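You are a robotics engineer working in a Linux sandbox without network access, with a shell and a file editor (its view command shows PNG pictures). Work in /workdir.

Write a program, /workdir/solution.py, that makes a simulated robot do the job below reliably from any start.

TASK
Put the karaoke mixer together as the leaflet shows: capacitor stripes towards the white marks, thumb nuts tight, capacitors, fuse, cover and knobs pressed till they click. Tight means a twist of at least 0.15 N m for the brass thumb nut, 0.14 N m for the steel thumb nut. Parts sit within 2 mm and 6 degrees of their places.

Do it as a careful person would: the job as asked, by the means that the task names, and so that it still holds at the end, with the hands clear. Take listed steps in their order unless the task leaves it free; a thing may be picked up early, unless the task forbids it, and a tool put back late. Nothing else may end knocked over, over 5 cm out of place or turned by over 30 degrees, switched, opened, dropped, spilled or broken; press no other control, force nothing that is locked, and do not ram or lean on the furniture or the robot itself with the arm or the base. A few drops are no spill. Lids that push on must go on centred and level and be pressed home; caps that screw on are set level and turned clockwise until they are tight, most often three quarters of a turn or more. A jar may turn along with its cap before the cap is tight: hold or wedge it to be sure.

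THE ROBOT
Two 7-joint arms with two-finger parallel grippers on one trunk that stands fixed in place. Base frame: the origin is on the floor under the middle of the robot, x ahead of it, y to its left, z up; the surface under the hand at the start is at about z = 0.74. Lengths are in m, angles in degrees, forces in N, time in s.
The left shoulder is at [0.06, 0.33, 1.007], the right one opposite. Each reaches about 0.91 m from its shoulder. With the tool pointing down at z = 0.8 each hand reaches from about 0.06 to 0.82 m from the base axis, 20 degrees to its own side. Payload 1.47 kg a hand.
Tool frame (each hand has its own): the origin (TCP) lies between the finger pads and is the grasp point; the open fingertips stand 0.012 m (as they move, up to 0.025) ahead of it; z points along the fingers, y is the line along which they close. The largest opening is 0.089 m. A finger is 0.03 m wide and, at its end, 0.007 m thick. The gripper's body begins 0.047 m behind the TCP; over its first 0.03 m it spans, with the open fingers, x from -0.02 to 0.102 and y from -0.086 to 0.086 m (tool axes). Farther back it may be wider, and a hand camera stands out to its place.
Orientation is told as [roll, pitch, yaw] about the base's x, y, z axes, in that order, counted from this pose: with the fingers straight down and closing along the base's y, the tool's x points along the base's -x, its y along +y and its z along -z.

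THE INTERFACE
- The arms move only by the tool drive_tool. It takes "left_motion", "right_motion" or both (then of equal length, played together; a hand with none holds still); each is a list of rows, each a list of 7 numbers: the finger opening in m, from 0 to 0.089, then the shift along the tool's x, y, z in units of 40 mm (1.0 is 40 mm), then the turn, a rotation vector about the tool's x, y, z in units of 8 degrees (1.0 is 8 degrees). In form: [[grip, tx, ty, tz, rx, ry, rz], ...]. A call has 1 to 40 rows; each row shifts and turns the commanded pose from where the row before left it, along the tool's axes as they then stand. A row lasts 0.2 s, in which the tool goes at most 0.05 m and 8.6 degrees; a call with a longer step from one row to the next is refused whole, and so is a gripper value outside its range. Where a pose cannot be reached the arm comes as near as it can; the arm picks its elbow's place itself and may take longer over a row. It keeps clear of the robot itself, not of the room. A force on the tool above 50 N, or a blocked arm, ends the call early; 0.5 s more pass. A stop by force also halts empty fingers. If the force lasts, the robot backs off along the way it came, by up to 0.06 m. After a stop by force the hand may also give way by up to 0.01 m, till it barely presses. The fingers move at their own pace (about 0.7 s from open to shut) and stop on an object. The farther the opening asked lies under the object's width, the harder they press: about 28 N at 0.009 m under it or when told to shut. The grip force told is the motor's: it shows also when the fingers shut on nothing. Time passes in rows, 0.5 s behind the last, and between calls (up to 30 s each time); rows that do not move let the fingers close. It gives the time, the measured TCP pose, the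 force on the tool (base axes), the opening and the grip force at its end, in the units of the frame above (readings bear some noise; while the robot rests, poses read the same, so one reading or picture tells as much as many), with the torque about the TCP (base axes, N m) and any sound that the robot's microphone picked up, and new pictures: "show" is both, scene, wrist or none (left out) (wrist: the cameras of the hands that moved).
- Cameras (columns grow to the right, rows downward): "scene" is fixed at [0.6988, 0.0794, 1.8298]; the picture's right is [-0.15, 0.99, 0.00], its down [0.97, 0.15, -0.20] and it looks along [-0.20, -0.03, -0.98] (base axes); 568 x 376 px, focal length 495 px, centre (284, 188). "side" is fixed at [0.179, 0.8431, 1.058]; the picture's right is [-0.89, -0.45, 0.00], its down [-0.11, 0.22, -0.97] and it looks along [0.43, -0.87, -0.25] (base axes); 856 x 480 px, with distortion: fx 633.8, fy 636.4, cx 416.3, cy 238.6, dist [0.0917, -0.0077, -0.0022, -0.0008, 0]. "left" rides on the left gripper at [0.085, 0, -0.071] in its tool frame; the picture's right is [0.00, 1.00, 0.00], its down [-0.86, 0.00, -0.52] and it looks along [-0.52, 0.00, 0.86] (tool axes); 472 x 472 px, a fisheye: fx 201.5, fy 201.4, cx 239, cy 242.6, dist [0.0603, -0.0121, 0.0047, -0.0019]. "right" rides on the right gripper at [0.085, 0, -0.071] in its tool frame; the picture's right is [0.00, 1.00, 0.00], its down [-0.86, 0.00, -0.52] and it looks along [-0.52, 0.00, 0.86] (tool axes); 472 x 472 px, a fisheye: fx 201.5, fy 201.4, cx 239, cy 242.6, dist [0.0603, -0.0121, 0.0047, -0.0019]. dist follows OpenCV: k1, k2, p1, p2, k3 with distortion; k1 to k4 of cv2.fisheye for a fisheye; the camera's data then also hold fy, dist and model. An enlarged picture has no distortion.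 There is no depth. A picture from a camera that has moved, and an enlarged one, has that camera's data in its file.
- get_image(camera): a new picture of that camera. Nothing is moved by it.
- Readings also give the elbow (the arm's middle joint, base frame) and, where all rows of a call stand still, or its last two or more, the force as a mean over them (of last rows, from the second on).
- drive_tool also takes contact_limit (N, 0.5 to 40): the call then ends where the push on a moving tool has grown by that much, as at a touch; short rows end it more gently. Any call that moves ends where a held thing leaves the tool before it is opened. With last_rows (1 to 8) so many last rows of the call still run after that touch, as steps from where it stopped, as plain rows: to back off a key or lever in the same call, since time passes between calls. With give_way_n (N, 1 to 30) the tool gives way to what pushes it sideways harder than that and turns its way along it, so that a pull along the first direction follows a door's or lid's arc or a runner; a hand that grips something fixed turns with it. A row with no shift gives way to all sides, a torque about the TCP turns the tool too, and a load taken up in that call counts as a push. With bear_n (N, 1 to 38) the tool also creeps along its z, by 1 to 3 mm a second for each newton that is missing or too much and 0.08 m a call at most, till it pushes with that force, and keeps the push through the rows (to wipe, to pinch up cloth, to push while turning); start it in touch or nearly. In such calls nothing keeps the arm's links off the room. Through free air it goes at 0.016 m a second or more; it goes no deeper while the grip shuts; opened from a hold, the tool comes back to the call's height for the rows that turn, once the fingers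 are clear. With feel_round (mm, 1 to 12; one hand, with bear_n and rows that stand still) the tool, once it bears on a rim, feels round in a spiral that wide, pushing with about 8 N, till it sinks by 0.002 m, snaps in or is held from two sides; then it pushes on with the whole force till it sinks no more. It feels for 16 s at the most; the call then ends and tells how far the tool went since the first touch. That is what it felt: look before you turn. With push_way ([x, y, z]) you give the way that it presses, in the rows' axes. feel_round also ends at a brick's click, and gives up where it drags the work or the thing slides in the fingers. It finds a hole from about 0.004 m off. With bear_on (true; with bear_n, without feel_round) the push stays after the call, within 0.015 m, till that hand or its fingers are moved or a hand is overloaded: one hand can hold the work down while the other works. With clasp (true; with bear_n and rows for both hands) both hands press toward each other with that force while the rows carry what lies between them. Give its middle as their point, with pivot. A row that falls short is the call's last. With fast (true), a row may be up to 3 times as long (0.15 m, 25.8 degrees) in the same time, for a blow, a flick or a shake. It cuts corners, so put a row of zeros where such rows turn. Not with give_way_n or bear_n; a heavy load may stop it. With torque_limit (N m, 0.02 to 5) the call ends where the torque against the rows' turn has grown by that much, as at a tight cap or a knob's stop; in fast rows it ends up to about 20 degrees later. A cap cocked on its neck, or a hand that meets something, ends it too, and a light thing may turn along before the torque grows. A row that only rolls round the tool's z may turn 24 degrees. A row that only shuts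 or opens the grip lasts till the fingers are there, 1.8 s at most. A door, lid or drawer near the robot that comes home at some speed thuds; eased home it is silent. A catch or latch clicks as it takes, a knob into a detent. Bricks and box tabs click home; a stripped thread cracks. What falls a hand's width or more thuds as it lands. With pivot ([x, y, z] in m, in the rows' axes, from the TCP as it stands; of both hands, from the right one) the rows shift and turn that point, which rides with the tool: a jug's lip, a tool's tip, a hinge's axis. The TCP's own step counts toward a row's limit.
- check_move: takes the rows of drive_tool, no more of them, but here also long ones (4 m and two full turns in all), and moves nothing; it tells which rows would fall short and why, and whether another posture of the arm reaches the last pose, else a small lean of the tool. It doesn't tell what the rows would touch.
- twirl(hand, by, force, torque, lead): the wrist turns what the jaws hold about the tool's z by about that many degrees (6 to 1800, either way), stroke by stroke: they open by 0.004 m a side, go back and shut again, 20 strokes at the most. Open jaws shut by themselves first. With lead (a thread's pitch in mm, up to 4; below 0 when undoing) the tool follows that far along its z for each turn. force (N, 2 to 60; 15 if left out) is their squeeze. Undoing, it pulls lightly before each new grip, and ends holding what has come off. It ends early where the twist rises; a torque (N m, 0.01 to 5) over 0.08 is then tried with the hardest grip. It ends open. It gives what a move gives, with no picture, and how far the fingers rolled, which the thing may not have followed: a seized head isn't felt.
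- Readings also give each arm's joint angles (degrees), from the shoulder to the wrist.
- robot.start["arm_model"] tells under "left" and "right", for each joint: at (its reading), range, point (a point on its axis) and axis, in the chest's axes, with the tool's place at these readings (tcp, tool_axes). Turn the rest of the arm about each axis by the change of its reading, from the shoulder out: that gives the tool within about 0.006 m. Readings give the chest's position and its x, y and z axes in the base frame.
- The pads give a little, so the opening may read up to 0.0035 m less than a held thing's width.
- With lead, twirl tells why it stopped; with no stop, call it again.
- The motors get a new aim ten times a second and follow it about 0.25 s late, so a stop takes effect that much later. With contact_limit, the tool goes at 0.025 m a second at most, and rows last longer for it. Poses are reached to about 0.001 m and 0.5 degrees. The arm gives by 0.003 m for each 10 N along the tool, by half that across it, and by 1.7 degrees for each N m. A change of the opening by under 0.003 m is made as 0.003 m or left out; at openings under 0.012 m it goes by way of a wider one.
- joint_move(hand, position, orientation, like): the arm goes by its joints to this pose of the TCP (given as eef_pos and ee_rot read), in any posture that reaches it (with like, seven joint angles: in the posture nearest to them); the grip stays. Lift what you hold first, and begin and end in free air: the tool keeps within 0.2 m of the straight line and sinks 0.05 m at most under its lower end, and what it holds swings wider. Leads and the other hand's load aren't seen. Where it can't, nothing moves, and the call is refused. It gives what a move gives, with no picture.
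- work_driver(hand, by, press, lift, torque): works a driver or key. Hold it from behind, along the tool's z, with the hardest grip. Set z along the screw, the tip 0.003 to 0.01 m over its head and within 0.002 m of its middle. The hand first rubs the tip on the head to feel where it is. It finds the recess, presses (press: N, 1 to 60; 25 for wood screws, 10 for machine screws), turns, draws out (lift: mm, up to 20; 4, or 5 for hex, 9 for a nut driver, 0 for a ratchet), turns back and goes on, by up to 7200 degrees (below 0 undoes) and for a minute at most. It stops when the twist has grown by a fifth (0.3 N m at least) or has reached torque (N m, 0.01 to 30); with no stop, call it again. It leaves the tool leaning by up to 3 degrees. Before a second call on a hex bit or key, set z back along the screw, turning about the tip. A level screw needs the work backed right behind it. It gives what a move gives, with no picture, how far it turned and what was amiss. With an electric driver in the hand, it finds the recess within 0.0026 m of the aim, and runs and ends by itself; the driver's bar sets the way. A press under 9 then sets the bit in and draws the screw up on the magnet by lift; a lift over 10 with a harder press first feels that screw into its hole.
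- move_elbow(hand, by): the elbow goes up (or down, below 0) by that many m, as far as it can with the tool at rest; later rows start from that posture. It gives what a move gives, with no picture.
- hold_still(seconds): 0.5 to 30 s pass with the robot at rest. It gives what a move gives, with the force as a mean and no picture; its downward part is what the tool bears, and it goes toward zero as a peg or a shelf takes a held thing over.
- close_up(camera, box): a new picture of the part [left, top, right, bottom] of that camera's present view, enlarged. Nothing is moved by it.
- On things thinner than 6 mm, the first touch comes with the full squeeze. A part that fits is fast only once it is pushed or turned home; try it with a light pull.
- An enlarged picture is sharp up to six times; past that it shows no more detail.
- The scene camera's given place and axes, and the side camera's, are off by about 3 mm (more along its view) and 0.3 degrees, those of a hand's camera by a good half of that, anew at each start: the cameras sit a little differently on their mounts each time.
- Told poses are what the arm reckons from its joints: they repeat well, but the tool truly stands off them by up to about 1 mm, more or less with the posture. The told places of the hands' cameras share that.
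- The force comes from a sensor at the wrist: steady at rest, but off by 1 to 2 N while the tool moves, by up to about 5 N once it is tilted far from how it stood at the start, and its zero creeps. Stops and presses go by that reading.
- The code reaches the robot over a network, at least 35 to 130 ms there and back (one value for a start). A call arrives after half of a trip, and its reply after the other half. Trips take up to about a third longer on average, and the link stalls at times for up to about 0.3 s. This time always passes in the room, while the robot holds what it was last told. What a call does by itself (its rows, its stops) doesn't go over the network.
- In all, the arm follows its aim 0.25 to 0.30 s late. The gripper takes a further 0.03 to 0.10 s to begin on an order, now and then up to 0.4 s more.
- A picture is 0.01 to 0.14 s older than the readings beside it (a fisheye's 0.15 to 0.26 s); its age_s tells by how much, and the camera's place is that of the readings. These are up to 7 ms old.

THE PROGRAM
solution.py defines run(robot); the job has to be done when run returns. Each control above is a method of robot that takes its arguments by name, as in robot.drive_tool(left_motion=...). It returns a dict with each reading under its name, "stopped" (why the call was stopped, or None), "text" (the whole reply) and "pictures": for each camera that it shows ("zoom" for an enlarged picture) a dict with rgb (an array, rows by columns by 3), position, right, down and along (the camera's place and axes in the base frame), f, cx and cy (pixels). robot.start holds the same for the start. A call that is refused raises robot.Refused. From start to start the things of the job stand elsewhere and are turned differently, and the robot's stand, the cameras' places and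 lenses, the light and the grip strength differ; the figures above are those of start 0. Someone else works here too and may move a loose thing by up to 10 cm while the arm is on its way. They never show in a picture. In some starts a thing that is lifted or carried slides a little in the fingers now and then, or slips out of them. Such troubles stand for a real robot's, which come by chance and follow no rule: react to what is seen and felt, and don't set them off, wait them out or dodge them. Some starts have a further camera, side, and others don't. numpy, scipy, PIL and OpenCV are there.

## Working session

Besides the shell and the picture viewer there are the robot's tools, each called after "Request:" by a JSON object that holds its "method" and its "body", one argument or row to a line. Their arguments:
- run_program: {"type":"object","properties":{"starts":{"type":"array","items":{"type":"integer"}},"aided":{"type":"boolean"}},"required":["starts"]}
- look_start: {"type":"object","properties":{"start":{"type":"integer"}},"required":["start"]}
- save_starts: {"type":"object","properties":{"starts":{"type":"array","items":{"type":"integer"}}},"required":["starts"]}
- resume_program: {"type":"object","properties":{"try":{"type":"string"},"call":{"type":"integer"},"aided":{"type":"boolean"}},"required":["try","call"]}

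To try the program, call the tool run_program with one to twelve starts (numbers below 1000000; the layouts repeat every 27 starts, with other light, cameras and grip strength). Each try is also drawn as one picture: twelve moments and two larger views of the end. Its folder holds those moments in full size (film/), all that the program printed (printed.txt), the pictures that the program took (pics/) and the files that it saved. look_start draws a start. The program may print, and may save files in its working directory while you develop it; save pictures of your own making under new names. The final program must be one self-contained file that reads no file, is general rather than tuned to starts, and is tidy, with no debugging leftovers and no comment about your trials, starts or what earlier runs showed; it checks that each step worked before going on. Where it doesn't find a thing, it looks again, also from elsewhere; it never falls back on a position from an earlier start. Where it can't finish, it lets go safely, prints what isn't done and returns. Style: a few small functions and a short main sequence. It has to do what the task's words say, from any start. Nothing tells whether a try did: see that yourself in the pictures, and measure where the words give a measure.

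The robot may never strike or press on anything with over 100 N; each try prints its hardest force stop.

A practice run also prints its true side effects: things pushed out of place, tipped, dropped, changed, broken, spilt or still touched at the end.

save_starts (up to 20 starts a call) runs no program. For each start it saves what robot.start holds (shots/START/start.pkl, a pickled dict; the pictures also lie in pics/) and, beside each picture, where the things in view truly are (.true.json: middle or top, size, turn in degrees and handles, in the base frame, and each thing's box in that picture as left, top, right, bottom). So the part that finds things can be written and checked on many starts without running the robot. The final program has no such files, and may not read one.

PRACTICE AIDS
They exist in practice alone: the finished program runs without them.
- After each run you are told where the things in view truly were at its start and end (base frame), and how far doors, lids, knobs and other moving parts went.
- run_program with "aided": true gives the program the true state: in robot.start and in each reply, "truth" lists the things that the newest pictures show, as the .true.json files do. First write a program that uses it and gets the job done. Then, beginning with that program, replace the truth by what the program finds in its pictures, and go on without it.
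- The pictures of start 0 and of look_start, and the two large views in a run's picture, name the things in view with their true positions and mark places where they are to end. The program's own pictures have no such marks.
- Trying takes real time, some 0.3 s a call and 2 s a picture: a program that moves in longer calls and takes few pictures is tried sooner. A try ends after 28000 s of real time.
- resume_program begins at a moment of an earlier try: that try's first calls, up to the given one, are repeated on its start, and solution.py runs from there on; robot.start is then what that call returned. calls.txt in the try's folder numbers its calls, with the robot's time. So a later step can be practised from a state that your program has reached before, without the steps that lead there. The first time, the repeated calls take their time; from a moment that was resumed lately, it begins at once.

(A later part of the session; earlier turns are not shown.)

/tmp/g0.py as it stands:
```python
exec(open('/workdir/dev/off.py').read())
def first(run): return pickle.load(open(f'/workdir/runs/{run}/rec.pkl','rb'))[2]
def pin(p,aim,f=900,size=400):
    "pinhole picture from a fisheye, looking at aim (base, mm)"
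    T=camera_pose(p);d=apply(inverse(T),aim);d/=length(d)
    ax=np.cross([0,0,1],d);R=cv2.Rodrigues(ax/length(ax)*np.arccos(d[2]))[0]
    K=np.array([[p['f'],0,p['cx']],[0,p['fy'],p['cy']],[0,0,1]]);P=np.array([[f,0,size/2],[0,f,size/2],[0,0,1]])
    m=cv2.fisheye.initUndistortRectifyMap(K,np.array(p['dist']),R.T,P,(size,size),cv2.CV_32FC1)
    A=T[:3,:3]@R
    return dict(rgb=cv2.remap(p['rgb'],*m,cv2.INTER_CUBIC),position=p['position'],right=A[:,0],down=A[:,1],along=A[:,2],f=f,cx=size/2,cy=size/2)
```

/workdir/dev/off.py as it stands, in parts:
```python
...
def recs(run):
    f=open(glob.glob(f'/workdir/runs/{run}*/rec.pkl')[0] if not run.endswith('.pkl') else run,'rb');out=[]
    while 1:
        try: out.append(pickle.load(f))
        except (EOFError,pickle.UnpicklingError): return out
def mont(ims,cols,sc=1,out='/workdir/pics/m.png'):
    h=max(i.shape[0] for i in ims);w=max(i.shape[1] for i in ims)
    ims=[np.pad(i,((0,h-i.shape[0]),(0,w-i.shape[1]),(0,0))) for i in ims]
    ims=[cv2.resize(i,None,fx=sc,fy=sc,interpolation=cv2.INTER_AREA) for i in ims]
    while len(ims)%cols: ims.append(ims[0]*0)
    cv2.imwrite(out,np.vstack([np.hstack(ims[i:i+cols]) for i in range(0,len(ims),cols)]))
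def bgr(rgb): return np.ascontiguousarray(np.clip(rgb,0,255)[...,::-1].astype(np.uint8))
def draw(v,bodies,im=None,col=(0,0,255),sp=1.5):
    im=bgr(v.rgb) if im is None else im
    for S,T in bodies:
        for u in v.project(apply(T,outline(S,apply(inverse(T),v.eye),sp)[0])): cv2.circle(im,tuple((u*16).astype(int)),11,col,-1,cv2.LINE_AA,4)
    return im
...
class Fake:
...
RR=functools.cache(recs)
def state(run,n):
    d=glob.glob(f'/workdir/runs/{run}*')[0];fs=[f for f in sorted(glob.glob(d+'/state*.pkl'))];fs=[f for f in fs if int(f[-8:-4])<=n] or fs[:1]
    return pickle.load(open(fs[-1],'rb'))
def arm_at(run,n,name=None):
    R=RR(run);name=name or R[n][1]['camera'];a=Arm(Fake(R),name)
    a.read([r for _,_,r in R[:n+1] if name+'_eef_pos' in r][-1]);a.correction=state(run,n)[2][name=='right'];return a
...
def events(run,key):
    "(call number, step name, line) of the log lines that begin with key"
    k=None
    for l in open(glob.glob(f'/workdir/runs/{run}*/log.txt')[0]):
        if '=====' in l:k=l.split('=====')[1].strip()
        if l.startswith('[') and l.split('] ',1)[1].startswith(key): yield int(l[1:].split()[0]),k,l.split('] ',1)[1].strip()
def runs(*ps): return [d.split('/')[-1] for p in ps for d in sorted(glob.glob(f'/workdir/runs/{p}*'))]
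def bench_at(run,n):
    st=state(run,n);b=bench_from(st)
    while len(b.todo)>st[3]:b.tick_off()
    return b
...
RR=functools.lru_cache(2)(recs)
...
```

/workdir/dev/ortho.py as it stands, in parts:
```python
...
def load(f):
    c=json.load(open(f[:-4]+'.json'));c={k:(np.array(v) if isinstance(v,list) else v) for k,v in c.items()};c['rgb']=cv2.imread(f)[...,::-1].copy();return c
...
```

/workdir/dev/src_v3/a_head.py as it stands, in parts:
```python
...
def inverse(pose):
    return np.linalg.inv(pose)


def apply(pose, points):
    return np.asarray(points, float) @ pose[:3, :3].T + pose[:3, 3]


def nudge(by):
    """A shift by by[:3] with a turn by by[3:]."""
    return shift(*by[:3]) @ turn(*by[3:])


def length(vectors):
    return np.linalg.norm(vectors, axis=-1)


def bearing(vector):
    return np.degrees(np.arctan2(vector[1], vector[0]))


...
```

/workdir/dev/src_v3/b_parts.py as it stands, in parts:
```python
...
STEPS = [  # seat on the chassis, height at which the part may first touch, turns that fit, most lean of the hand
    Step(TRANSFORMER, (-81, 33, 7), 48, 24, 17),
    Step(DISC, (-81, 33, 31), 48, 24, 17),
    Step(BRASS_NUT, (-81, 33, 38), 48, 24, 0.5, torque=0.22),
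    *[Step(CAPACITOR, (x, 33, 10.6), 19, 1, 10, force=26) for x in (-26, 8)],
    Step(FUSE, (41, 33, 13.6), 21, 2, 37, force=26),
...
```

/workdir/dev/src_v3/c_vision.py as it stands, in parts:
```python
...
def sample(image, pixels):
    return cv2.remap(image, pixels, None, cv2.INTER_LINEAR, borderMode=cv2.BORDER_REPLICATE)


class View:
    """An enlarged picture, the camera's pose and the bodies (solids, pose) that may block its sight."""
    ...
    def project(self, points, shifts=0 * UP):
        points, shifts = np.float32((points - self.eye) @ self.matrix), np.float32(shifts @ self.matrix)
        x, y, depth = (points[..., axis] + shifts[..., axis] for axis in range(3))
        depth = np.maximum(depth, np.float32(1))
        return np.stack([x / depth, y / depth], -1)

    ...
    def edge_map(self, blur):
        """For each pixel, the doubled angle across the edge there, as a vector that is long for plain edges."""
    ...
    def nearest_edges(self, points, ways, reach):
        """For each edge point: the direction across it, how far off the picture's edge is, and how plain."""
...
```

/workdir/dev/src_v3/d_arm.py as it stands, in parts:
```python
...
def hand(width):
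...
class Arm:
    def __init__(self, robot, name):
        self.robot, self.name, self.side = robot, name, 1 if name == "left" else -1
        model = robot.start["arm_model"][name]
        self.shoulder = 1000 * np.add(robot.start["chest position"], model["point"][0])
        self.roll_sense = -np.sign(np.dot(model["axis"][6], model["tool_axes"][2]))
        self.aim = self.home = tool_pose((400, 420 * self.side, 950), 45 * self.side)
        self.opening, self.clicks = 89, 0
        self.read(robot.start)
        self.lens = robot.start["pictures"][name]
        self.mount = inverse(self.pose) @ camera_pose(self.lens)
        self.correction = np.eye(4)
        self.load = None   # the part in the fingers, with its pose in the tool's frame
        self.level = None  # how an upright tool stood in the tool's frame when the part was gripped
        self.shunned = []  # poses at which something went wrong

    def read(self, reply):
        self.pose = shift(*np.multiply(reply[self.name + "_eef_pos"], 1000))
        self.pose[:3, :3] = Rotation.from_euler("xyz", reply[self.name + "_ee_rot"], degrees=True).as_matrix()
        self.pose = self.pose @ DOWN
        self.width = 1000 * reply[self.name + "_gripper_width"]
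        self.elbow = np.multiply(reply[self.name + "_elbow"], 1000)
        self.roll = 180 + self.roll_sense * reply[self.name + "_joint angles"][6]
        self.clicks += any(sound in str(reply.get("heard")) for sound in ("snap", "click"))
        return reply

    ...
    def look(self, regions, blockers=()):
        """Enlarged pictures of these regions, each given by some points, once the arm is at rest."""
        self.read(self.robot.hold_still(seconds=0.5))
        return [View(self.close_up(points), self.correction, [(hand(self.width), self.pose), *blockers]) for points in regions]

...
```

Request:
{"method": "run_program", "body": {
  "starts": [166,169,170,171,175,176,179,180,181,183,184,188],
  "aided": true
}}

```text
start 166: the program ran to its end; ended at 35 s after 32 calls; force stops 0; side effects: none; picture: runs/023_start166/film.png
truly, at the start (base frame, m): mixer chassis middle [0.628, -0.105, 0.764], turned -89.0 degrees; ring transformer middle [0.845, 0.203, 0.752], turned -92.0 degrees; clamp disc middle [0.699, 0.24, 0.743], turned 32.0 degrees; black heat sink middle [0.668, -0.493, 0.758], turned 88.0 degrees; brown tone board middle [0.585, 0.331, 0.754], turned 118.0 degrees; radio module middle [0.572, -0.286, 0.748], turned 101.0 degrees; blue face plate middle [0.76, 0.07, 0.753], turned -90.0 degrees; brass thumb nut middle [0.71, 0.357, 0.745], turned -103.0 degrees; blue capacitor middle [0.669, -0.299, 0.756], turned 115.0 degrees; blue capacitor middle [0.532, -0.227, 0.756], turned -29.0 degrees; red fuse middle [0.633, -0.405, 0.743], turned 98.0 degrees; steel thumb nut middle [0.672, 0.047, 0.745], turned 178.0 degrees; steel thumb nut middle [0.581, 0.068, 0.745], turned -27.0 degrees; black knob middle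 [0.62, -0.254, 0.748], turned -14.0 degrees; black knob middle [0.51, -0.023, 0.748], turned 44.0 degrees; black knob middle [0.616, -0.349, 0.748], turned 108.0 degrees
truly, at the end (base frame, m): mixer chassis middle [0.628, -0.105, 0.764], turned -89.0 degrees; ring transformer middle [0.845, 0.203, 0.752], turned -92.0 degrees; clamp disc middle [0.699, 0.24, 0.743], turned 32.0 degrees; black heat sink middle [0.668, -0.493, 0.758], turned 88.0 degrees; brown tone board middle [0.585, 0.331, 0.754], turned 118.0 degrees; radio module middle [0.572, -0.286, 0.748], turned 101.0 degrees; blue face plate middle [0.76, 0.07, 0.753], turned -90.0 degrees; brass thumb nut middle [0.71, 0.357, 0.745], turned -103.0 degrees; blue capacitor middle [0.669, -0.299, 0.756], turned 115.0 degrees; blue capacitor middle [0.532, -0.227, 0.756], turned -29.0 degrees; red fuse middle [0.633, -0.405, 0.743], turned 98.0 degrees; steel thumb nut middle [0.672, 0.047, 0.745], turned 178.0 degrees; steel thumb nut middle [0.581, 0.068, 0.745], turned -27.0 degrees; black knob middle [0.62, -0.254, 0.748], turned -14.0 degrees; black knob middle [0.51, -0.023, 0.748], turned 44.0 degrees; black knob middle [0.616, -0.349, 0.748], turned 108.0 degrees

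start 169: the program ran to its end; ended at 43 s after 31 calls; force stops 0; side effects: none; picture: runs/023_start169/film.png
truly, at the start (base frame, m): mixer chassis middle [0.534, -0.123, 0.764], turned -84.0 degrees; ring transformer middle [0.533, 0.329, 0.752], turned 158.0 degrees; clamp disc middle [0.746, 0.284, 0.743], turned -176.0 degrees; black heat sink middle [0.544, -0.447, 0.758], turned -33.0 degrees; brown tone board middle [0.444, 0.155, 0.754], turned -91.0 degrees; radio module middle [0.57, -0.29, 0.748], turned 64.0 degrees; blue face plate middle [0.703, 0.167, 0.753], turned 9.0 degrees; brass thumb nut middle [0.418, -0.082, 0.745], turned 129.0 degrees; blue capacitor middle [0.478, -0.311, 0.756], turned -167.0 degrees; blue capacitor middle [0.686, -0.41, 0.756], turned -28.0 degrees; red fuse middle [0.431, -0.518, 0.743], turned 81.0 degrees; steel thumb nut middle [0.413, -0.026, 0.745], turned -162.0 degrees; steel thumb nut middle [0.51, 0.192, 0.745], turned -168.0 degrees; black knob middle [0.534, -0.39, 0.748], turned -117.0 degrees; black knob middle [0.46, -0.463, 0.748], turned -179.0 degrees; black knob middle [0.58, -0.376, 0.748], turned -149.0 degrees
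truly, at the end (base frame, m): mixer chassis middle [0.534, -0.123, 0.764], turned -84.0 degrees; ring transformer middle [0.533, 0.329, 0.752], turned 158.0 degrees; clamp disc middle [0.746, 0.284, 0.743], turned -176.0 degrees; black heat sink middle [0.544, -0.447, 0.758], turned -33.0 degrees; brown tone board middle [0.444, 0.155, 0.754], turned -91.0 degrees; radio module middle [0.57, -0.29, 0.748], turned 64.0 degrees; blue face plate middle [0.703, 0.167, 0.753], turned 9.0 degrees; brass thumb nut middle [0.418, -0.082, 0.745], turned 129.0 degrees; blue capacitor middle [0.478, -0.311, 0.756], turned -167.0 degrees; blue capacitor middle [0.686, -0.41, 0.756], turned -28.0 degrees; red fuse middle [0.431, -0.518, 0.743], turned 81.0 degrees; steel thumb nut middle [0.413, -0.026, 0.745], turned -162.0 degrees; steel thumb nut middle [0.51, 0.192, 0.745], turned -168.0 degrees; black knob middle [0.534, -0.39, 0.748], turned -117.0 degrees; black knob middle [0.46, -0.463, 0.748], turned -179.0 degrees; black knob middle [0.58, -0.376, 0.748], turned -149.0 degrees

start 170: the program ran to its end; ended at 37 s after 32 calls; force stops 0; side effects: none; picture: runs/023_start170/film.png
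truly, at the start (base frame, m): mixer chassis middle [0.623, 0.038, 0.764], turned -91.0 degrees; ring transformer middle [0.662, 0.4, 0.752], turned 92.0 degrees; clamp disc middle [0.795, 0.484, 0.743], turned 167.0 degrees; black heat sink middle [0.578, -0.165, 0.758], turned 150.0 degrees; brown tone board middle [0.542, 0.308, 0.754], turned -89.0 degrees; radio module middle [0.633, -0.234, 0.748], turned -125.0 degrees; blue face plate middle [0.74, 0.185, 0.753], turned -87.0 degrees; brass thumb nut middle [0.595, 0.205, 0.745], turned 5.0 degrees; blue capacitor middle [0.598, -0.353, 0.756], turned -30.0 degrees; blue capacitor middle [0.655, -0.313, 0.756], turned 102.0 degrees; red fuse middle [0.51, 0.036, 0.743], turned 123.0 degrees; steel thumb nut middle [0.641, 0.242, 0.745], turned 144.0 degrees; steel thumb nut middle [0.805, 0.268, 0.745], turned -62.0 degrees; black knob middle [0.531, -0.35, 0.748], turned -162.0 degrees; black knob middle [0.645, -0.146, 0.748], turned -158.0 degrees; black knob middle [0.596, -0.316, 0.748], turned -2.0 degrees
truly, at the end (base frame, m): mixer chassis middle [0.623, 0.038, 0.764], turned -91.0 degrees; ring transformer middle [0.662, 0.4, 0.752], turned 92.0 degrees; clamp disc middle [0.795, 0.484, 0.743], turned 167.0 degrees; black heat sink middle [0.578, -0.165, 0.758], turned 150.0 degrees; brown tone board middle [0.542, 0.308, 0.754], turned -89.0 degrees; radio module middle [0.633, -0.234, 0.748], turned -125.0 degrees; blue face plate middle [0.74, 0.185, 0.753], turned -87.0 degrees; brass thumb nut middle [0.595, 0.205, 0.745], turned 5.0 degrees; blue capacitor middle [0.598, -0.353, 0.756], turned -30.0 degrees; blue capacitor middle [0.655, -0.313, 0.756], turned 102.0 degrees; red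 fuse middle [0.51, 0.036, 0.743], turned 123.0 degrees; steel thumb nut middle [0.641, 0.242, 0.745], turned 144.0 degrees; steel thumb nut middle [0.805, 0.268, 0.745], turned -62.0 degrees; black knob middle [0.531, -0.35, 0.748], turned -162.0 degrees; black knob middle [0.645, -0.146, 0.748], turned -158.0 degrees; black knob middle [0.596, -0.316, 0.748], turned -2.0 degrees

start 171: the program ran to its end; ended at 38 s after 34 calls; force stops 0; side effects: none; picture: runs/023_start171/film.png
truly, at the start (base frame, m): mixer chassis middle [0.696, -0.031, 0.764], turned -90.0 degrees; ring transformer middle [0.696, 0.188, 0.752], turned 11.0 degrees; clamp disc middle [0.83, 0.296, 0.743], turned 124.0 degrees; black heat sink middle [0.607, -0.239, 0.758], turned -161.0 degrees; brown tone board middle [0.622, 0.264, 0.754], turned -89.0 degrees; radio module middle [0.753, -0.4, 0.748], turned 137.0 degrees; blue face plate middle [0.81, 0.12, 0.753], turned -90.0 degrees; brass thumb nut middle [0.724, 0.396, 0.745], turned 135.0 degrees; blue capacitor middle [0.65, -0.353, 0.756], turned -61.0 degrees; blue capacitor middle [0.707, -0.187, 0.756], turned 134.0 degrees; red fuse middle [0.687, -0.284, 0.743], turned 73.0 degrees; steel thumb nut middle [0.565, 0.311, 0.745], turned -128.0 degrees; steel thumb nut middle [0.732, 0.453, 0.745], turned 64.0 degrees; black knob middle [0.694, -0.236, 0.748], turned 26.0 degrees; black knob middle [0.56, 0.088, 0.748], turned 59.0 degrees; black knob middle [0.598, -0.02, 0.748], turned -98.0 degrees
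truly, at the end (base frame, m): mixer chassis middle [0.696, -0.031, 0.764], turned -90.0 degrees; ring transformer middle [0.696, 0.188, 0.752], turned 11.0 degrees; clamp disc middle [0.83, 0.296, 0.743], turned 124.0 degrees; black heat sink middle [0.607, -0.239, 0.758], turned -161.0 degrees; brown tone board middle [0.622, 0.264, 0.754], turned -89.0 degrees; radio module middle [0.753, -0.4, 0.748], turned 137.0 degrees; blue face plate middle [0.81, 0.12, 0.753], turned -90.0 degrees; brass thumb nut middle [0.724, 0.396, 0.745], turned 135.0 degrees; blue capacitor middle [0.65, -0.353, 0.756], turned -61.0 degrees; blue capacitor middle [0.707, -0.187, 0.756], turned 134.0 degrees; red fuse middle [0.687, -0.284, 0.743], turned 73.0 degrees; steel thumb nut middle [0.565, 0.311, 0.745], turned -128.0 degrees; steel thumb nut middle [0.732, 0.453, 0.745], turned 64.0 degrees; black knob middle [0.694, -0.236, 0.748], turned 26.0 degrees; black knob middle [0.56, 0.088, 0.748], turned 59.0 degrees; black knob middle [0.598, -0.02, 0.748], turned -98.0 degrees

start 175: the program ran to its end; ended at 39 s after 34 calls; force stops 0; side effects: none; picture: runs/023_start175/film.png
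truly, at the start (base frame, m): mixer chassis middle [0.541, 0.006, 0.764], turned -86.0 degrees; ring transformer middle [0.751, 0.29, 0.752], turned -71.0 degrees; clamp disc middle [0.554, 0.184, 0.743], turned -176.0 degrees; black heat sink middle [0.655, -0.376, 0.758], turned 125.0 degrees; brown tone board middle [0.506, 0.337, 0.754], turned -59.0 degrees; radio module middle [0.429, -0.053, 0.748], turned -10.0 degrees; blue face plate middle [0.66, 0.12, 0.753], turned -90.0 degrees; brass thumb nut middle [0.629, 0.308, 0.745], turned 0.0 degrees; blue capacitor middle [0.578, -0.148, 0.756], turned 67.0 degrees; blue capacitor middle [0.688, -0.427, 0.756], turned 115.0 degrees; red fuse middle [0.543, -0.314, 0.743], turned 133.0 degrees; steel thumb nut middle [0.495, 0.172, 0.745], turned 56.0 degrees; steel thumb nut middle [0.421, 0.13, 0.745], turned 71.0 degrees; black knob middle [0.509, -0.188, 0.748], turned 135.0 degrees; black knob middle [0.51, -0.24, 0.748], turned -26.0 degrees; black knob middle [0.605, -0.308, 0.748], turned 101.0 degrees
truly, at the end (base frame, m): mixer chassis middle [0.541, 0.006, 0.764], turned -86.0 degrees; ring transformer middle [0.751, 0.29, 0.752], turned -71.0 degrees; clamp disc middle [0.554, 0.184, 0.743], turned -176.0 degrees; black heat sink middle [0.655, -0.376, 0.758], turned 125.0 degrees; brown tone board middle [0.506, 0.337, 0.754], turned -59.0 degrees; radio module middle [0.429, -0.053, 0.748], turned -10.0 degrees; blue face plate middle [0.66, 0.12, 0.753], turned -90.0 degrees; brass thumb nut middle [0.629, 0.308, 0.745], turned 0.0 degrees; blue capacitor middle [0.578, -0.148, 0.756], turned 67.0 degrees; blue capacitor middle [0.688, -0.427, 0.756], turned 115.0 degrees; red fuse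 middle [0.543, -0.314, 0.743], turned 133.0 degrees; steel thumb nut middle [0.495, 0.172, 0.745], turned 56.0 degrees; steel thumb nut middle [0.421, 0.13, 0.745], turned 71.0 degrees; black knob middle [0.509, -0.188, 0.748], turned 135.0 degrees; black knob middle [0.51, -0.24, 0.748], turned -26.0 degrees; black knob middle [0.605, -0.308, 0.748], turned 101.0 degrees

start 176: the program ran to its end; ended at 34 s after 32 calls; force stops 0; side effects: none; picture: runs/023_start176/film.png
truly, at the start (base frame, m): mixer chassis middle [0.595, -0.115, 0.764], turned 110.0 degrees; ring transformer middle [0.663, 0.057, 0.752], turned -93.0 degrees; clamp disc middle [0.655, 0.165, 0.743], turned -90.0 degrees; black heat sink middle [0.713, -0.454, 0.758], turned -180.0 degrees; brown tone board middle [0.538, 0.207, 0.754], turned -93.0 degrees; radio module middle [0.57, -0.412, 0.748], turned -68.0 degrees; blue face plate middle [0.748, 0.155, 0.753], turned -83.0 degrees; brass thumb nut middle [0.84, 0.231, 0.745], turned -151.0 degrees; blue capacitor middle [0.629, -0.383, 0.756], turned -86.0 degrees; blue capacitor middle [0.608, -0.322, 0.756], turned 71.0 degrees; red fuse middle [0.698, -0.513, 0.743], turned 145.0 degrees; steel thumb nut middle [0.904, 0.194, 0.745], turned 166.0 degrees; steel thumb nut middle [0.681, 0.306, 0.745], turned -34.0 degrees; black knob middle [0.646, -0.292, 0.748], turned 89.0 degrees; black knob middle [0.511, -0.395, 0.748], turned 12.0 degrees; black knob middle [0.746, -0.021, 0.748], turned -94.0 degrees
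truly, at the end (base frame, m): mixer chassis middle [0.595, -0.115, 0.764], turned 110.0 degrees; ring transformer middle [0.663, 0.057, 0.752], turned -93.0 degrees; clamp disc middle [0.655, 0.165, 0.743], turned -90.0 degrees; black heat sink middle [0.713, -0.454, 0.758], turned -180.0 degrees; brown tone board middle [0.538, 0.207, 0.754], turned -93.0 degrees; radio module middle [0.57, -0.412, 0.748], turned -68.0 degrees; blue face plate middle [0.748, 0.155, 0.753], turned -83.0 degrees; brass thumb nut middle [0.84, 0.231, 0.745], turned -151.0 degrees; blue capacitor middle [0.629, -0.383, 0.756], turned -86.0 degrees; blue capacitor middle [0.608, -0.322, 0.756], turned 71.0 degrees; red fuse middle [0.698, -0.513, 0.743], turned 145.0 degrees; steel thumb nut middle [0.904, 0.194, 0.745], turned 166.0 degrees; steel thumb nut middle [0.681, 0.306, 0.745], turned -34.0 degrees; black knob middle [0.646, -0.292, 0.748], turned 89.0 degrees; black knob middle [0.511, -0.395, 0.748], turned 12.0 degrees; black knob middle [0.746, -0.021, 0.748], turned -94.0 degrees

start 179: the program ran to its end; ended at 37 s after 32 calls; force stops 0; side effects: none; picture: runs/023_start179/film.png
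truly, at the start (base frame, m): mixer chassis middle [0.525, -0.07, 0.764], turned -90.0 degrees; ring transformer middle [0.569, 0.102, 0.752], turned -135.0 degrees; clamp disc middle [0.415, 0.044, 0.743], turned 146.0 degrees; black heat sink middle [0.65, -0.403, 0.758], turned 96.0 degrees; brown tone board middle [0.445, 0.23, 0.754], turned -87.0 degrees; radio module middle [0.558, -0.412, 0.748], turned 117.0 degrees; blue face plate middle [0.66, 0.07, 0.753], turned -90.0 degrees; brass thumb nut middle [0.522, 0.186, 0.745], turned 155.0 degrees; blue capacitor middle [0.525, -0.255, 0.756], turned 109.0 degrees; blue capacitor middle [0.595, -0.251, 0.756], turned -25.0 degrees; red fuse middle [0.717, -0.367, 0.743], turned 141.0 degrees; steel thumb nut middle [0.56, 0.307, 0.745], turned -136.0 degrees; steel thumb nut middle [0.631, 0.262, 0.745], turned 65.0 degrees; black knob middle [0.578, -0.315, 0.748], turned 145.0 degrees; black knob middle [0.431, -0.437, 0.748], turned -3.0 degrees; black knob middle [0.418, -0.204, 0.748], turned -163.0 degrees
truly, at the end (base frame, m): mixer chassis middle [0.525, -0.07, 0.764], turned -90.0 degrees; ring transformer middle [0.569, 0.102, 0.752], turned -135.0 degrees; clamp disc middle [0.415, 0.044, 0.743], turned 146.0 degrees; black heat sink middle [0.65, -0.403, 0.758], turned 96.0 degrees; brown tone board middle [0.445, 0.23, 0.754], turned -87.0 degrees; radio module middle [0.558, -0.412, 0.748], turned 117.0 degrees; blue face plate middle [0.66, 0.07, 0.753], turned -90.0 degrees; brass thumb nut middle [0.522, 0.186, 0.745], turned 155.0 degrees; blue capacitor middle [0.525, -0.255, 0.756], turned 109.0 degrees; blue capacitor middle [0.595, -0.251, 0.756], turned -25.0 degrees; red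 fuse middle [0.717, -0.367, 0.743], turned 141.0 degrees; steel thumb nut middle [0.56, 0.307, 0.745], turned -136.0 degrees; steel thumb nut middle [0.631, 0.262, 0.745], turned 65.0 degrees; black knob middle [0.578, -0.315, 0.748], turned 145.0 degrees; black knob middle [0.431, -0.437, 0.748], turned -3.0 degrees; black knob middle [0.418, -0.204, 0.748], turned -163.0 degrees

start 180: the program ran to its end; ended at 35 s after 32 calls; force stops 0; side effects: none; picture: runs/023_start180/film.png
truly, at the start (base frame, m): mixer chassis middle [0.592, -0.038, 0.764], turned -90.0 degrees; ring transformer middle [0.543, 0.163, 0.752], turned -158.0 degrees; clamp disc middle [0.705, 0.347, 0.743], turned -97.0 degrees; black heat sink middle [0.516, -0.248, 0.758], turned 101.0 degrees; brown tone board middle [0.537, 0.337, 0.754], turned 81.0 degrees; radio module middle [0.581, -0.332, 0.748], turned -178.0 degrees; blue face plate middle [0.71, 0.07, 0.753], turned -90.0 degrees; brass thumb nut middle [0.684, 0.272, 0.745], turned 95.0 degrees; blue capacitor middle [0.689, -0.417, 0.756], turned 83.0 degrees; blue capacitor middle [0.516, -0.435, 0.756], turned -74.0 degrees; red fuse middle [0.846, -0.312, 0.743], turned 54.0 degrees; steel thumb nut middle [0.476, 0.183, 0.745], turned -92.0 degrees; steel thumb nut middle [0.474, 0.097, 0.745], turned 38.0 degrees; black knob middle [0.49, -0.062, 0.748], turned -55.0 degrees; black knob middle [0.652, -0.413, 0.748], turned -103.0 degrees; black knob middle [0.64, -0.196, 0.748], turned 65.0 degrees
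truly, at the end (base frame, m): mixer chassis middle [0.592, -0.038, 0.764], turned -90.0 degrees; ring transformer middle [0.543, 0.163, 0.752], turned -158.0 degrees; clamp disc middle [0.705, 0.347, 0.743], turned -97.0 degrees; black heat sink middle [0.516, -0.248, 0.758], turned 101.0 degrees; brown tone board middle [0.537, 0.337, 0.754], turned 81.0 degrees; radio module middle [0.581, -0.332, 0.748], turned -178.0 degrees; blue face plate middle [0.71, 0.07, 0.753], turned -90.0 degrees; brass thumb nut middle [0.684, 0.272, 0.745], turned 95.0 degrees; blue capacitor middle [0.689, -0.417, 0.756], turned 83.0 degrees; blue capacitor middle [0.516, -0.435, 0.756], turned -74.0 degrees; red fuse middle [0.846, -0.312, 0.743], turned 54.0 degrees; steel thumb nut middle [0.476, 0.183, 0.745], turned -92.0 degrees; steel thumb nut middle [0.474, 0.097, 0.745], turned 38.0 degrees; black knob middle [0.49, -0.062, 0.748], turned -55.0 degrees; black knob middle [0.652, -0.413, 0.748], turned -103.0 degrees; black knob middle [0.64, -0.196, 0.748], turned 65.0 degrees

start 181: the program ran to its end; ended at 35 s after 32 calls; force stops 0; side effects: none; picture: runs/023_start181/film.png
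truly, at the start (base frame, m): mixer chassis middle [0.575, -0.07, 0.764], turned -90.0 degrees; ring transformer middle [0.782, 0.241, 0.752], turned 168.0 degrees; clamp disc middle [0.612, 0.136, 0.743], turned 10.0 degrees; black heat sink middle [0.526, -0.272, 0.758], turned -146.0 degrees; brown tone board middle [0.523, 0.208, 0.754], turned -88.0 degrees; radio module middle [0.614, -0.276, 0.748], turned 74.0 degrees; blue face plate middle [0.71, 0.07, 0.753], turned -90.0 degrees; brass thumb nut middle [0.478, 0.045, 0.745], turned -160.0 degrees; blue capacitor middle [0.664, -0.379, 0.756], turned 16.0 degrees; blue capacitor middle [0.604, -0.473, 0.756], turned -165.0 degrees; red fuse middle [0.662, -0.121, 0.743], turned -18.0 degrees; steel thumb nut middle [0.453, 0.179, 0.745], turned -14.0 degrees; steel thumb nut middle [0.673, 0.243, 0.745], turned 126.0 degrees; black knob middle [0.603, 0.087, 0.748], turned -168.0 degrees; black knob middle [0.769, -0.376, 0.748], turned 28.0 degrees; black knob middle [0.6, -0.402, 0.748], turned 90.0 degrees
truly, at the end (base frame, m): mixer chassis middle [0.575, -0.07, 0.764], turned -90.0 degrees; ring transformer middle [0.782, 0.241, 0.752], turned 168.0 degrees; clamp disc middle [0.612, 0.136, 0.743], turned 10.0 degrees; black heat sink middle [0.526, -0.272, 0.758], turned -146.0 degrees; brown tone board middle [0.523, 0.208, 0.754], turned -88.0 degrees; radio module middle [0.614, -0.276, 0.748], turned 74.0 degrees; blue face plate middle [0.71, 0.07, 0.753], turned -90.0 degrees; brass thumb nut middle [0.478, 0.045, 0.745], turned -160.0 degrees; blue capacitor middle [0.664, -0.379, 0.756], turned 16.0 degrees; blue capacitor middle [0.604, -0.473, 0.756], turned -165.0 degrees;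 red fuse middle [0.662, -0.121, 0.743], turned -18.0 degrees; steel thumb nut middle [0.453, 0.179, 0.745], turned -14.0 degrees; steel thumb nut middle [0.673, 0.243, 0.745], turned 126.0 degrees; black knob middle [0.603, 0.087, 0.748], turned -168.0 degrees; black knob middle [0.769, -0.376, 0.748], turned 28.0 degrees; black knob middle [0.6, -0.402, 0.748], turned 90.0 degrees

start 183: the program ran to its end; ended at 35 s after 32 calls; force stops 0; side effects: none; picture: runs/023_start183/film.png
truly, at the start (base frame, m): mixer chassis middle [0.686, -0.136, 0.764], turned -91.0 degrees; ring transformer middle [0.709, 0.067, 0.752], turned 178.0 degrees; clamp disc middle [0.725, 0.235, 0.743], turned -115.0 degrees; black heat sink middle [0.708, -0.356, 0.758], turned 1.0 degrees; brown tone board middle [0.584, 0.172, 0.754], turned -93.0 degrees; radio module middle [0.581, -0.14, 0.748], turned -66.0 degrees; blue face plate middle [0.804, -0.012, 0.753], turned -88.0 degrees; brass thumb nut middle [0.905, 0.166, 0.745], turned 14.0 degrees; blue capacitor middle [0.635, -0.355, 0.756], turned -165.0 degrees; blue capacitor middle [0.875, -0.384, 0.756], turned 72.0 degrees; red fuse middle [0.749, -0.402, 0.743], turned 19.0 degrees; steel thumb nut middle [0.754, 0.142, 0.745], turned -61.0 degrees; steel thumb nut middle [0.733, 0.297, 0.745], turned -1.0 degrees; black knob middle [0.636, -0.29, 0.748], turned -109.0 degrees; black knob middle [0.567, -0.355, 0.748], turned -85.0 degrees; black knob middle [0.716, -0.294, 0.748], turned 122.0 degrees
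truly, at the end (base frame, m): mixer chassis middle [0.686, -0.136, 0.764], turned -91.0 degrees; ring transformer middle [0.709, 0.067, 0.752], turned 178.0 degrees; clamp disc middle [0.725, 0.235, 0.743], turned -115.0 degrees; black heat sink middle [0.708, -0.356, 0.758], turned 1.0 degrees; brown tone board middle [0.584, 0.172, 0.754], turned -93.0 degrees; radio module middle [0.581, -0.14, 0.748], turned -66.0 degrees; blue face plate middle [0.804, -0.012, 0.753], turned -88.0 degrees; brass thumb nut middle [0.905, 0.166, 0.745], turned 14.0 degrees; blue capacitor middle [0.635, -0.355, 0.756], turned -165.0 degrees; blue capacitor middle [0.875, -0.384, 0.756], turned 72.0 degrees; red fuse middle [0.749, -0.402, 0.743], turned 19.0 degrees; steel thumb nut middle [0.754, 0.142, 0.745], turned -61.0 degrees; steel thumb nut middle [0.733, 0.297, 0.745], turned -1.0 degrees; black knob middle [0.636, -0.29, 0.748], turned -109.0 degrees; black knob middle [0.567, -0.355, 0.748], turned -85.0 degrees; black knob middle [0.716, -0.294, 0.748], turned 122.0 degrees

start 184: the program ran to its end; ended at 37 s after 32 calls; force stops 0; side effects: none; picture: runs/023_start184/film.png
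truly, at the start (base frame, m): mixer chassis middle [0.683, 0.048, 0.764], turned -90.0 degrees; ring transformer middle [0.872, 0.343, 0.752], turned 147.0 degrees; clamp disc middle [0.566, 0.125, 0.743], turned 16.0 degrees; black heat sink middle [0.854, -0.346, 0.758], turned 104.0 degrees; brown tone board middle [0.621, 0.294, 0.754], turned -90.0 degrees; radio module middle [0.716, -0.188, 0.748], turned 7.0 degrees; blue face plate middle [0.81, 0.145, 0.753], turned -91.0 degrees; brass thumb nut middle [0.678, 0.468, 0.745], turned 136.0 degrees; blue capacitor middle [0.661, -0.23, 0.756], turned 115.0 degrees; blue capacitor middle [0.586, -0.313, 0.756], turned 90.0 degrees; red fuse middle [0.566, 0.061, 0.743], turned -80.0 degrees; steel thumb nut middle [0.767, 0.36, 0.745], turned -57.0 degrees; steel thumb nut middle [0.555, 0.338, 0.745], turned 154.0 degrees; black knob middle [0.573, -0.045, 0.748], turned -62.0 degrees; black knob middle [0.75, -0.108, 0.748], turned -180.0 degrees; black knob middle [0.763, -0.355, 0.748], turned 40.0 degrees
truly, at the end (base frame, m): mixer chassis middle [0.683, 0.048, 0.764], turned -90.0 degrees; ring transformer middle [0.872, 0.343, 0.752], turned 147.0 degrees; clamp disc middle [0.566, 0.125, 0.743], turned 16.0 degrees; black heat sink middle [0.854, -0.346, 0.758], turned 104.0 degrees; brown tone board middle [0.621, 0.294, 0.754], turned -90.0 degrees; radio module middle [0.716, -0.188, 0.748], turned 7.0 degrees; blue face plate middle [0.81, 0.145, 0.753], turned -91.0 degrees; brass thumb nut middle [0.678, 0.468, 0.745], turned 136.0 degrees; blue capacitor middle [0.661, -0.23, 0.756], turned 115.0 degrees; blue capacitor middle [0.586, -0.313, 0.756], turned 90.0 degrees; red fuse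 middle [0.566, 0.061, 0.743], turned -80.0 degrees; steel thumb nut middle [0.767, 0.36, 0.745], turned -57.0 degrees; steel thumb nut middle [0.555, 0.338, 0.745], turned 154.0 degrees; black knob middle [0.573, -0.045, 0.748], turned -62.0 degrees; black knob middle [0.75, -0.108, 0.748], turned -180.0 degrees; black knob middle [0.763, -0.355, 0.748], turned 40.0 degrees

start 188: the program ran to its end; ended at 37 s after 33 calls; force stops 0; side effects: none; picture: runs/023_start188/film.png
truly, at the start (base frame, m): mixer chassis middle [0.639, 0.034, 0.764], turned -87.0 degrees; ring transformer middle [0.874, 0.321, 0.752], turned 154.0 degrees; clamp disc middle [0.536, 0.198, 0.743], turned -49.0 degrees; black heat sink middle [0.575, -0.133, 0.758], turned -48.0 degrees; brown tone board middle [0.697, 0.426, 0.754], turned -97.0 degrees; radio module middle [0.567, -0.198, 0.748], turned -84.0 degrees; blue face plate middle [0.76, 0.17, 0.753], turned -90.0 degrees; brass thumb nut middle [0.541, 0.28, 0.745], turned -133.0 degrees; blue capacitor middle [0.557, -0.332, 0.756], turned -100.0 degrees; blue capacitor middle [0.523, 0.015, 0.756], turned 154.0 degrees; red fuse middle [0.531, 0.064, 0.743], turned -65.0 degrees; steel thumb nut middle [0.6, 0.191, 0.745], turned -92.0 degrees; steel thumb nut middle [0.682, 0.197, 0.745], turned -79.0 degrees; black knob middle [0.684, -0.215, 0.748], turned -132.0 degrees; black knob middle [0.625, -0.212, 0.748], turned -136.0 degrees; black knob middle [0.537, -0.086, 0.748], turned -100.0 degrees
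truly, at the end (base frame, m): mixer chassis middle [0.639, 0.034, 0.764], turned -87.0 degrees; ring transformer middle [0.874, 0.321, 0.752], turned 154.0 degrees; clamp disc middle [0.536, 0.198, 0.743], turned -49.0 degrees; black heat sink middle [0.575, -0.133, 0.758], turned -48.0 degrees; brown tone board middle [0.697, 0.426, 0.754], turned -97.0 degrees; radio module middle [0.567, -0.198, 0.748], turned -84.0 degrees; blue face plate middle [0.76, 0.17, 0.753], turned -90.0 degrees; brass thumb nut middle [0.541, 0.28, 0.745], turned -133.0 degrees; blue capacitor middle [0.557, -0.332, 0.756], turned -100.0 degrees; blue capacitor middle [0.523, 0.015, 0.756], turned 154.0 degrees; red fuse middle [0.531, 0.064, 0.743], turned -65.0 degrees; steel thumb nut middle [0.6, 0.191, 0.745], turned -92.0 degrees; steel thumb nut middle [0.682, 0.197, 0.745], turned -79.0 degrees; black knob middle [0.684, -0.215, 0.748], turned -132.0 degrees; black knob middle [0.625, -0.212, 0.748], turned -136.0 degrees; black knob middle [0.537, -0.086, 0.748], turned -100.0 degrees
```

```bash
cd /workdir && cat > /tmp/g2.py <<'E'
exec(open('/tmp/g0.py').read())
F={}
for run in runs('023'):
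    R=recs(run);old=state(run.replace('023','022'),60)[2]
    for n in('left','right'):
        a=Arm(Fake(R),n);L=[]
        for name,k,r in R[1:]:
            if n+'_eef_pos' in r:a.read(r)
            if name=='close_up' and k['camera']==n:L.append((r['pictures']['zoom'],a.pose.copy(),a.width))
        F[run[-3:],n]=(L,old[n=='right'])
pickle.dump(F,open('/tmp/F.pkl','wb'))
ims=[]
for key in [('170','left'),('181','right')]:
    L,C=F[key];print([round(l[2],2) for l in L],L[0][0]['rgb'].shape,L[0][0]['f'],L[1][0]['f'])
    for p,T,w in L[:3]:
        v=View(p,C,[]);ims.append(draw(v,[(hand(w)[:2]+hand(w)[6:8],T)],bgr(255*(np.clip(v.rgb,0,255)/255)**.6),sp=1.5))
mont(ims,3,.75)
E
python3 /tmp/g2.py
```

```text
[88.8, 88.8, 88.8, 88.8, 88.8] (472, 472, 3) 404.4 1481.4
[88.8, 88.8, 88.8, 88.8, 88.8] (472, 472, 3) 405.4 1464.5
```

View /workdir/pics/m.png

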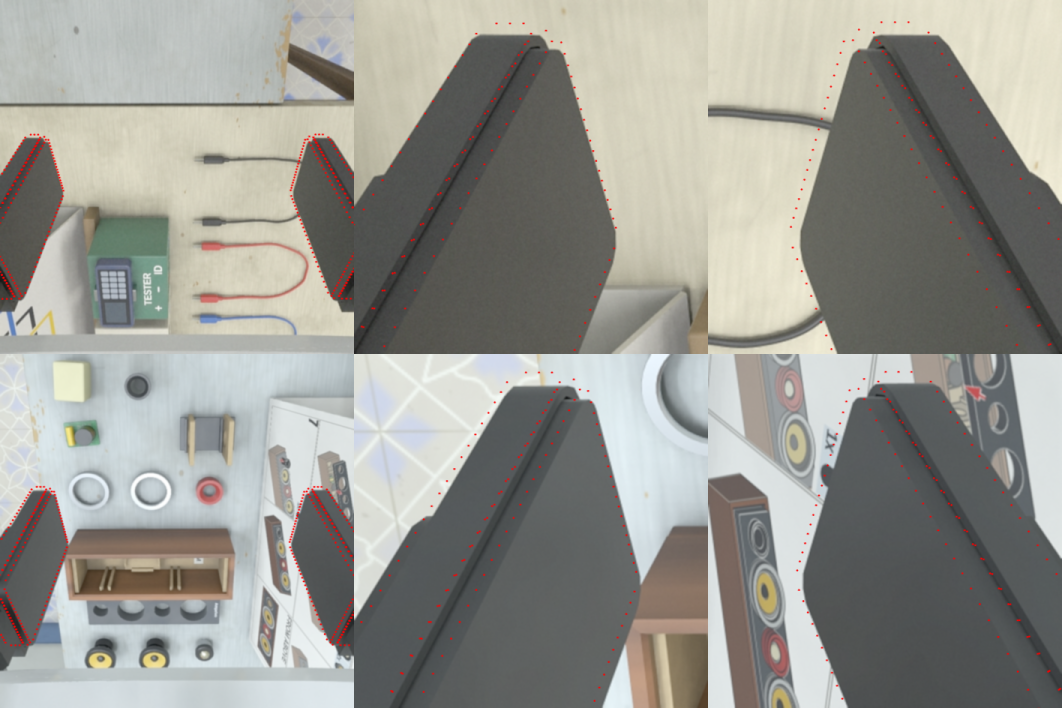

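```bash
cd /workdir && cat > /tmp/g3.py <<'E'
exec(open('/tmp/g0.py').read())
from scipy.optimize import least_squares
F=pickle.load(open('/tmp/F.pkl','rb'))
def lines(q,s):
    a,t1,b,t2,y2=q
    return [((-a,44.4*s,t1-12),(-a,44.4*s,t1-2.5)),((-11,44.4*s,t1),(11,44.4*s,t1)),((b,47.6*s,t2),(b,50.6*s,t2)),((b,y2*s,t2-2),(b,y2*s,t2-14))]
q0=np.array([14,10,14.7,10.3,51.5])
def pts(q,s):
    P=np.vstack([np.linspace(a,b,12) for a,b in lines(q,s)]);W=np.repeat([(np.subtract(b,a))/length(np.subtract(b,a)) for a,b in lines(q,s)],12,0);return P,W
obs={}
for key,(L,C) in F.items():
    T=L[1][1];vs=[View(L[i][0],np.eye(4),[]) for i in(1,2)]
    sh=np.mgrid[-7:7.1:.5,-7:7.1:.5,-7:7.1:.5].reshape(3,-1).T;sc=0
    for v,s in zip(vs,(-1,1)):
        P,W=pts(q0,s);P=apply(T,P);W=W@T[:3,:3].T
        al=2*np.radians(bearing((v.project(P,W)-v.project(P)).T));f=sample(v.edge_map(8),v.project(P,(sh@T[:3,:3].T)[:,None]));sc=sc+(-f[...,0]*np.cos(al)-f[...,1]*np.sin(al)).mean(1)
    d=sh[sc.argmax()];O=[]
    for v,s in zip(vs,(-1,1)):
        P,W=pts(q0,s);P=apply(T,P+d);W=W@T[:3,:3].T
        ac,g,pl=v.nearest_edges(P,W,1.0);O.append(apply(inverse(v.told),P+ac*g[:,None]))
    obs[key]=(O,inverse(T)@vs[0].told,C,d,sc.max()/2)
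def res(q,x,key):
    O,M,_,_,_=obs[key];r=[]
    A=M@nudge(x)
    for o,s in zip(O,(-1,1)):
        P,W=pts(q,s);n=np.cross(P-A[:3,3],W);n/=length(n)[:,None];r.append(((apply(A,o)-P)*n).sum(1))
    return np.concatenate(r)
keys=list(obs);good=[k for k in keys if k not in[('179','left'),('183','left')]]
def at(x,M,p=(0,0,40)):
    "where the corrected camera puts a point that the told one sees at p (tool frame), minus p"
    X=x if np.ndim(x)==2 else nudge(x)
    return apply(M@X@inverse(M),p)-p
for rot in (1e-4,0.16):
    def allres(z):
        q=z[:5];X=z[5:].reshape(-1,6)
        g=np.mean([at(x,obs[k][1])-at(obs[k][2],obs[k][1]) for k,x in zip(keys,X) if k in good],0)
        return np.r_[np.concatenate([res(q,x,k) for k,x in zip(keys,X)])/.05,X[:,3:].ravel()/rot,g[[0,2]]*30,(q[2]-14.7)*30]
    z0=np.r_[q0,np.concatenate([np.r_[-obs[k][3]@obs[k][1][:3,:3],0,0,0] for k in keys])]
    z=least_squares(allres,z0,loss='soft_l1',x_scale='jac').x;q=z[:5];X=z[5:].reshape(-1,6);print('rot',rot,'q',q,'mean',X.mean(0),'sd',X.std(0))
    D=np.array([at(x,obs[k][1])-at(obs[k][2],obs[k][1]) for k,x in zip(keys,X)])
    print('sd diff',D[[k in good for k in keys]].std(0),'res',np.median([np.median(abs(res(q,x,k))) for k,x in zip(keys,X)]).round(3))
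    if rot>.1:
        for k,x,d in zip(keys,X,D):print(k,x,d,np.median(abs(res(q,x,k))).round(3),round(obs[k][4],2))
    pickle.dump({k:nudge(x) for k,x in zip(keys,X)},open(f'/tmp/X{int(rot>.1)}.pkl','wb'))
E
time python3 /tmp/g3.py
```

```text
rot 0.0001 q [14.65 10.58 15.01 10.45 52.01] mean [-0.08 -0.17  0.86  0.    0.    0.  ] sd [1.35 0.98 2.81 0.   0.   0.  ]
sd diff [0.5  0.54 0.72] res 0.037
rot 0.16 q [15.09 10.58 15.41  9.48 51.38] mean [-0.18  0.31  1.05  0.06  0.05  0.01] sd [1.61 0.89 2.77 0.14 0.32 0.14]
sd diff [0.52 0.55 0.72] res 0.017
('166', 'left') [0.09 0.4  1.9  0.16 0.22 0.11] [-0.71  0.33 -0.16] 0.016 0.53
('166', 'right') [-0.72  0.46 -2.65 -0.27 -0.2  -0.14] [-0.56 -0.66 -0.46] 0.014 0.62
('169', 'left') [-1.41  0.62 -2.67  0.11  0.2   0.05] [-0.76  0.24  0.15] 0.011 0.56
('169', 'right') [-1.02  2.37  0.85  0.11  0.63 -0.25] [-1.74  0.02 -0.6 ] 0.02 0.52
('170', 'left') [-0.42 -0.66  3.66 -0.03  0.03 -0.1 ] [-0.5  -0.49  1.  ] 0.013 0.47
('170', 'right') [ 1.32  0.54 -0.47  0.08 -0.43 -0.05] [-0.1   0.08  0.3 ] 0.036 0.65
('171', 'left') [-2.11 -0.52 -0.7  -0.06  0.13  0.01] [-0.91 -0.38  0.28] 0.008 0.6
('171', 'right') [-2.72 -0.05  3.52  0.38  0.58 -0.14] [ 0.21 -0.55 -0.24] 0.028 0.53
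('175', 'left') [ 0.84  0.65 -0.29  0.1   0.03  0.09] [-0.74 -0.34  0.17] 0.006 0.57
('175', 'right') [-1.06  0.    3.93  0.14  0.47 -0.12] [-0.12 -0.71  0.74] 0.024 0.59
('176', 'left') [ 0.23  0.92 -0.12 -0.03  0.16  0.17] [-0.93 -0.08 -0.17] 0.009 0.56
('176', 'right') [ 0.86  0.08 -0.71  0.   -0.46  0.13] [-0.62 -1.09  0.04] 0.03 0.58
('179', 'left') [ 2.11 -0.65  4.9   0.35 -0.64  0.4 ] [0.04 0.46 2.87] 0.045 0.45
('179', 'right') [ 1.4   2.55 -2.68  0.   -0.26  0.02] [-1.65  0.44 -0.06] 0.025 0.46
('180', 'left') [-0.64 -1.02 -0.02 -0.01  0.01  0.07] [-0.46  0.1   0.27] 0.009 0.6
('180', 'right') [-3.39 -0.07 -0.31  0.28  0.36 -0.17] [-1.09 -0.65  0.02] 0.028 0.6
('181', 'left') [ 1.27  0.05  0.06 -0.    0.18  0.03] [-1.08 -0.18 -0.23] 0.017 0.55
('181', 'right') [-2.87 -0.3  -1.    0.14  0.24  0.13] [ 0.54 -0.5   0.19] 0.025 0.54
('183', 'left') [ 0.39  0.12  5.66  0.06  0.29 -0.08] [-1.55  0.09  1.72] 0.019 0.53
('183', 'right') [ 2.62 -0.49 -3.52 -0.07  0.04 -0.11] [-1.1   0.91 -2.65] 0.007 0.59
('184', 'left') [-1.2   1.44  4.59 -0.13  0.07 -0.  ] [-0.57 -0.7   0.7 ] 0.014 0.58
('184', 'right') [2.54 0.31 4.87 0.06 0.   0.16] [-0.8   0.99  0.36] 0.018 0.57
('188', 'left') [ 0.07 -0.68  5.16 -0.03  0.02 -0.09] [-1.  -0.1  0.9] 0.012 0.54
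('188', 'right') [-0.57  1.37  1.35 -0.01 -0.5   0.05] [-1.   -1.08 -0.54] 0.042 0.56
real	0m46.158s
user	0m52.640s
sys	0m0.184s
```

```bash
cd /workdir && cat > /tmp/g4.py <<'E'
exec(open('/tmp/g0.py').read())
out=[]
for run in runs('022'):
    R=RR(run);G=list(events(run,'at grip'));H=list(events(run,'in hand'))
    for n,k,l in H:
        if k in('tone board','face plate','cover','fuse','silver knob'):continue
        g=[e[0] for e in G if e[0]<n][-1];a=arm_at(run,g);a2=arm_at(run,n)
        def tr(m,arm,name):
            T=[t for t in R[m][2].get('truth') or [] if t['name'].endswith(name)]
            return min(T,key=lambda t:length(np.multiply(t['centre'],1e3)-arm.pose[:3,3])) if T else None
        t1,t2,tc=tr(g,a,k),tr(n-1,a2,k),tr(n,a2,'chassis')
        if not(t1 and t2 and tc):continue
        b=bench_at(run,n)
        out.append(dict(run=run[-3:],n=n,k=k,arm=a.name,C=a.correction,T1=a.pose,T2=a2.pose,w1=a.width,w2=a2.width,t1=t1,t2=t2,tc=tc,done=len(STEPS)-len(b.todo),p=[R[m][2]['pictures']['zoom'] for m in(g,n-1,n)]))
print(len(out),out[0]['t1']);pickle.dump(out,open('/tmp/LU.pkl','wb'))
E
time python3 /tmp/g4.py
```

```text
134 {'name': 'ring transformer', 'centre': [0.624, 0.105, 0.752], 'size': [0.048, 0.048, 0.024], 'yaw': -122.0, 'tilt': 0, 'foot_top_z': [0.74, 0.764]}
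real	0m3.236s
user	0m1.651s
sys	0m1.643s
```

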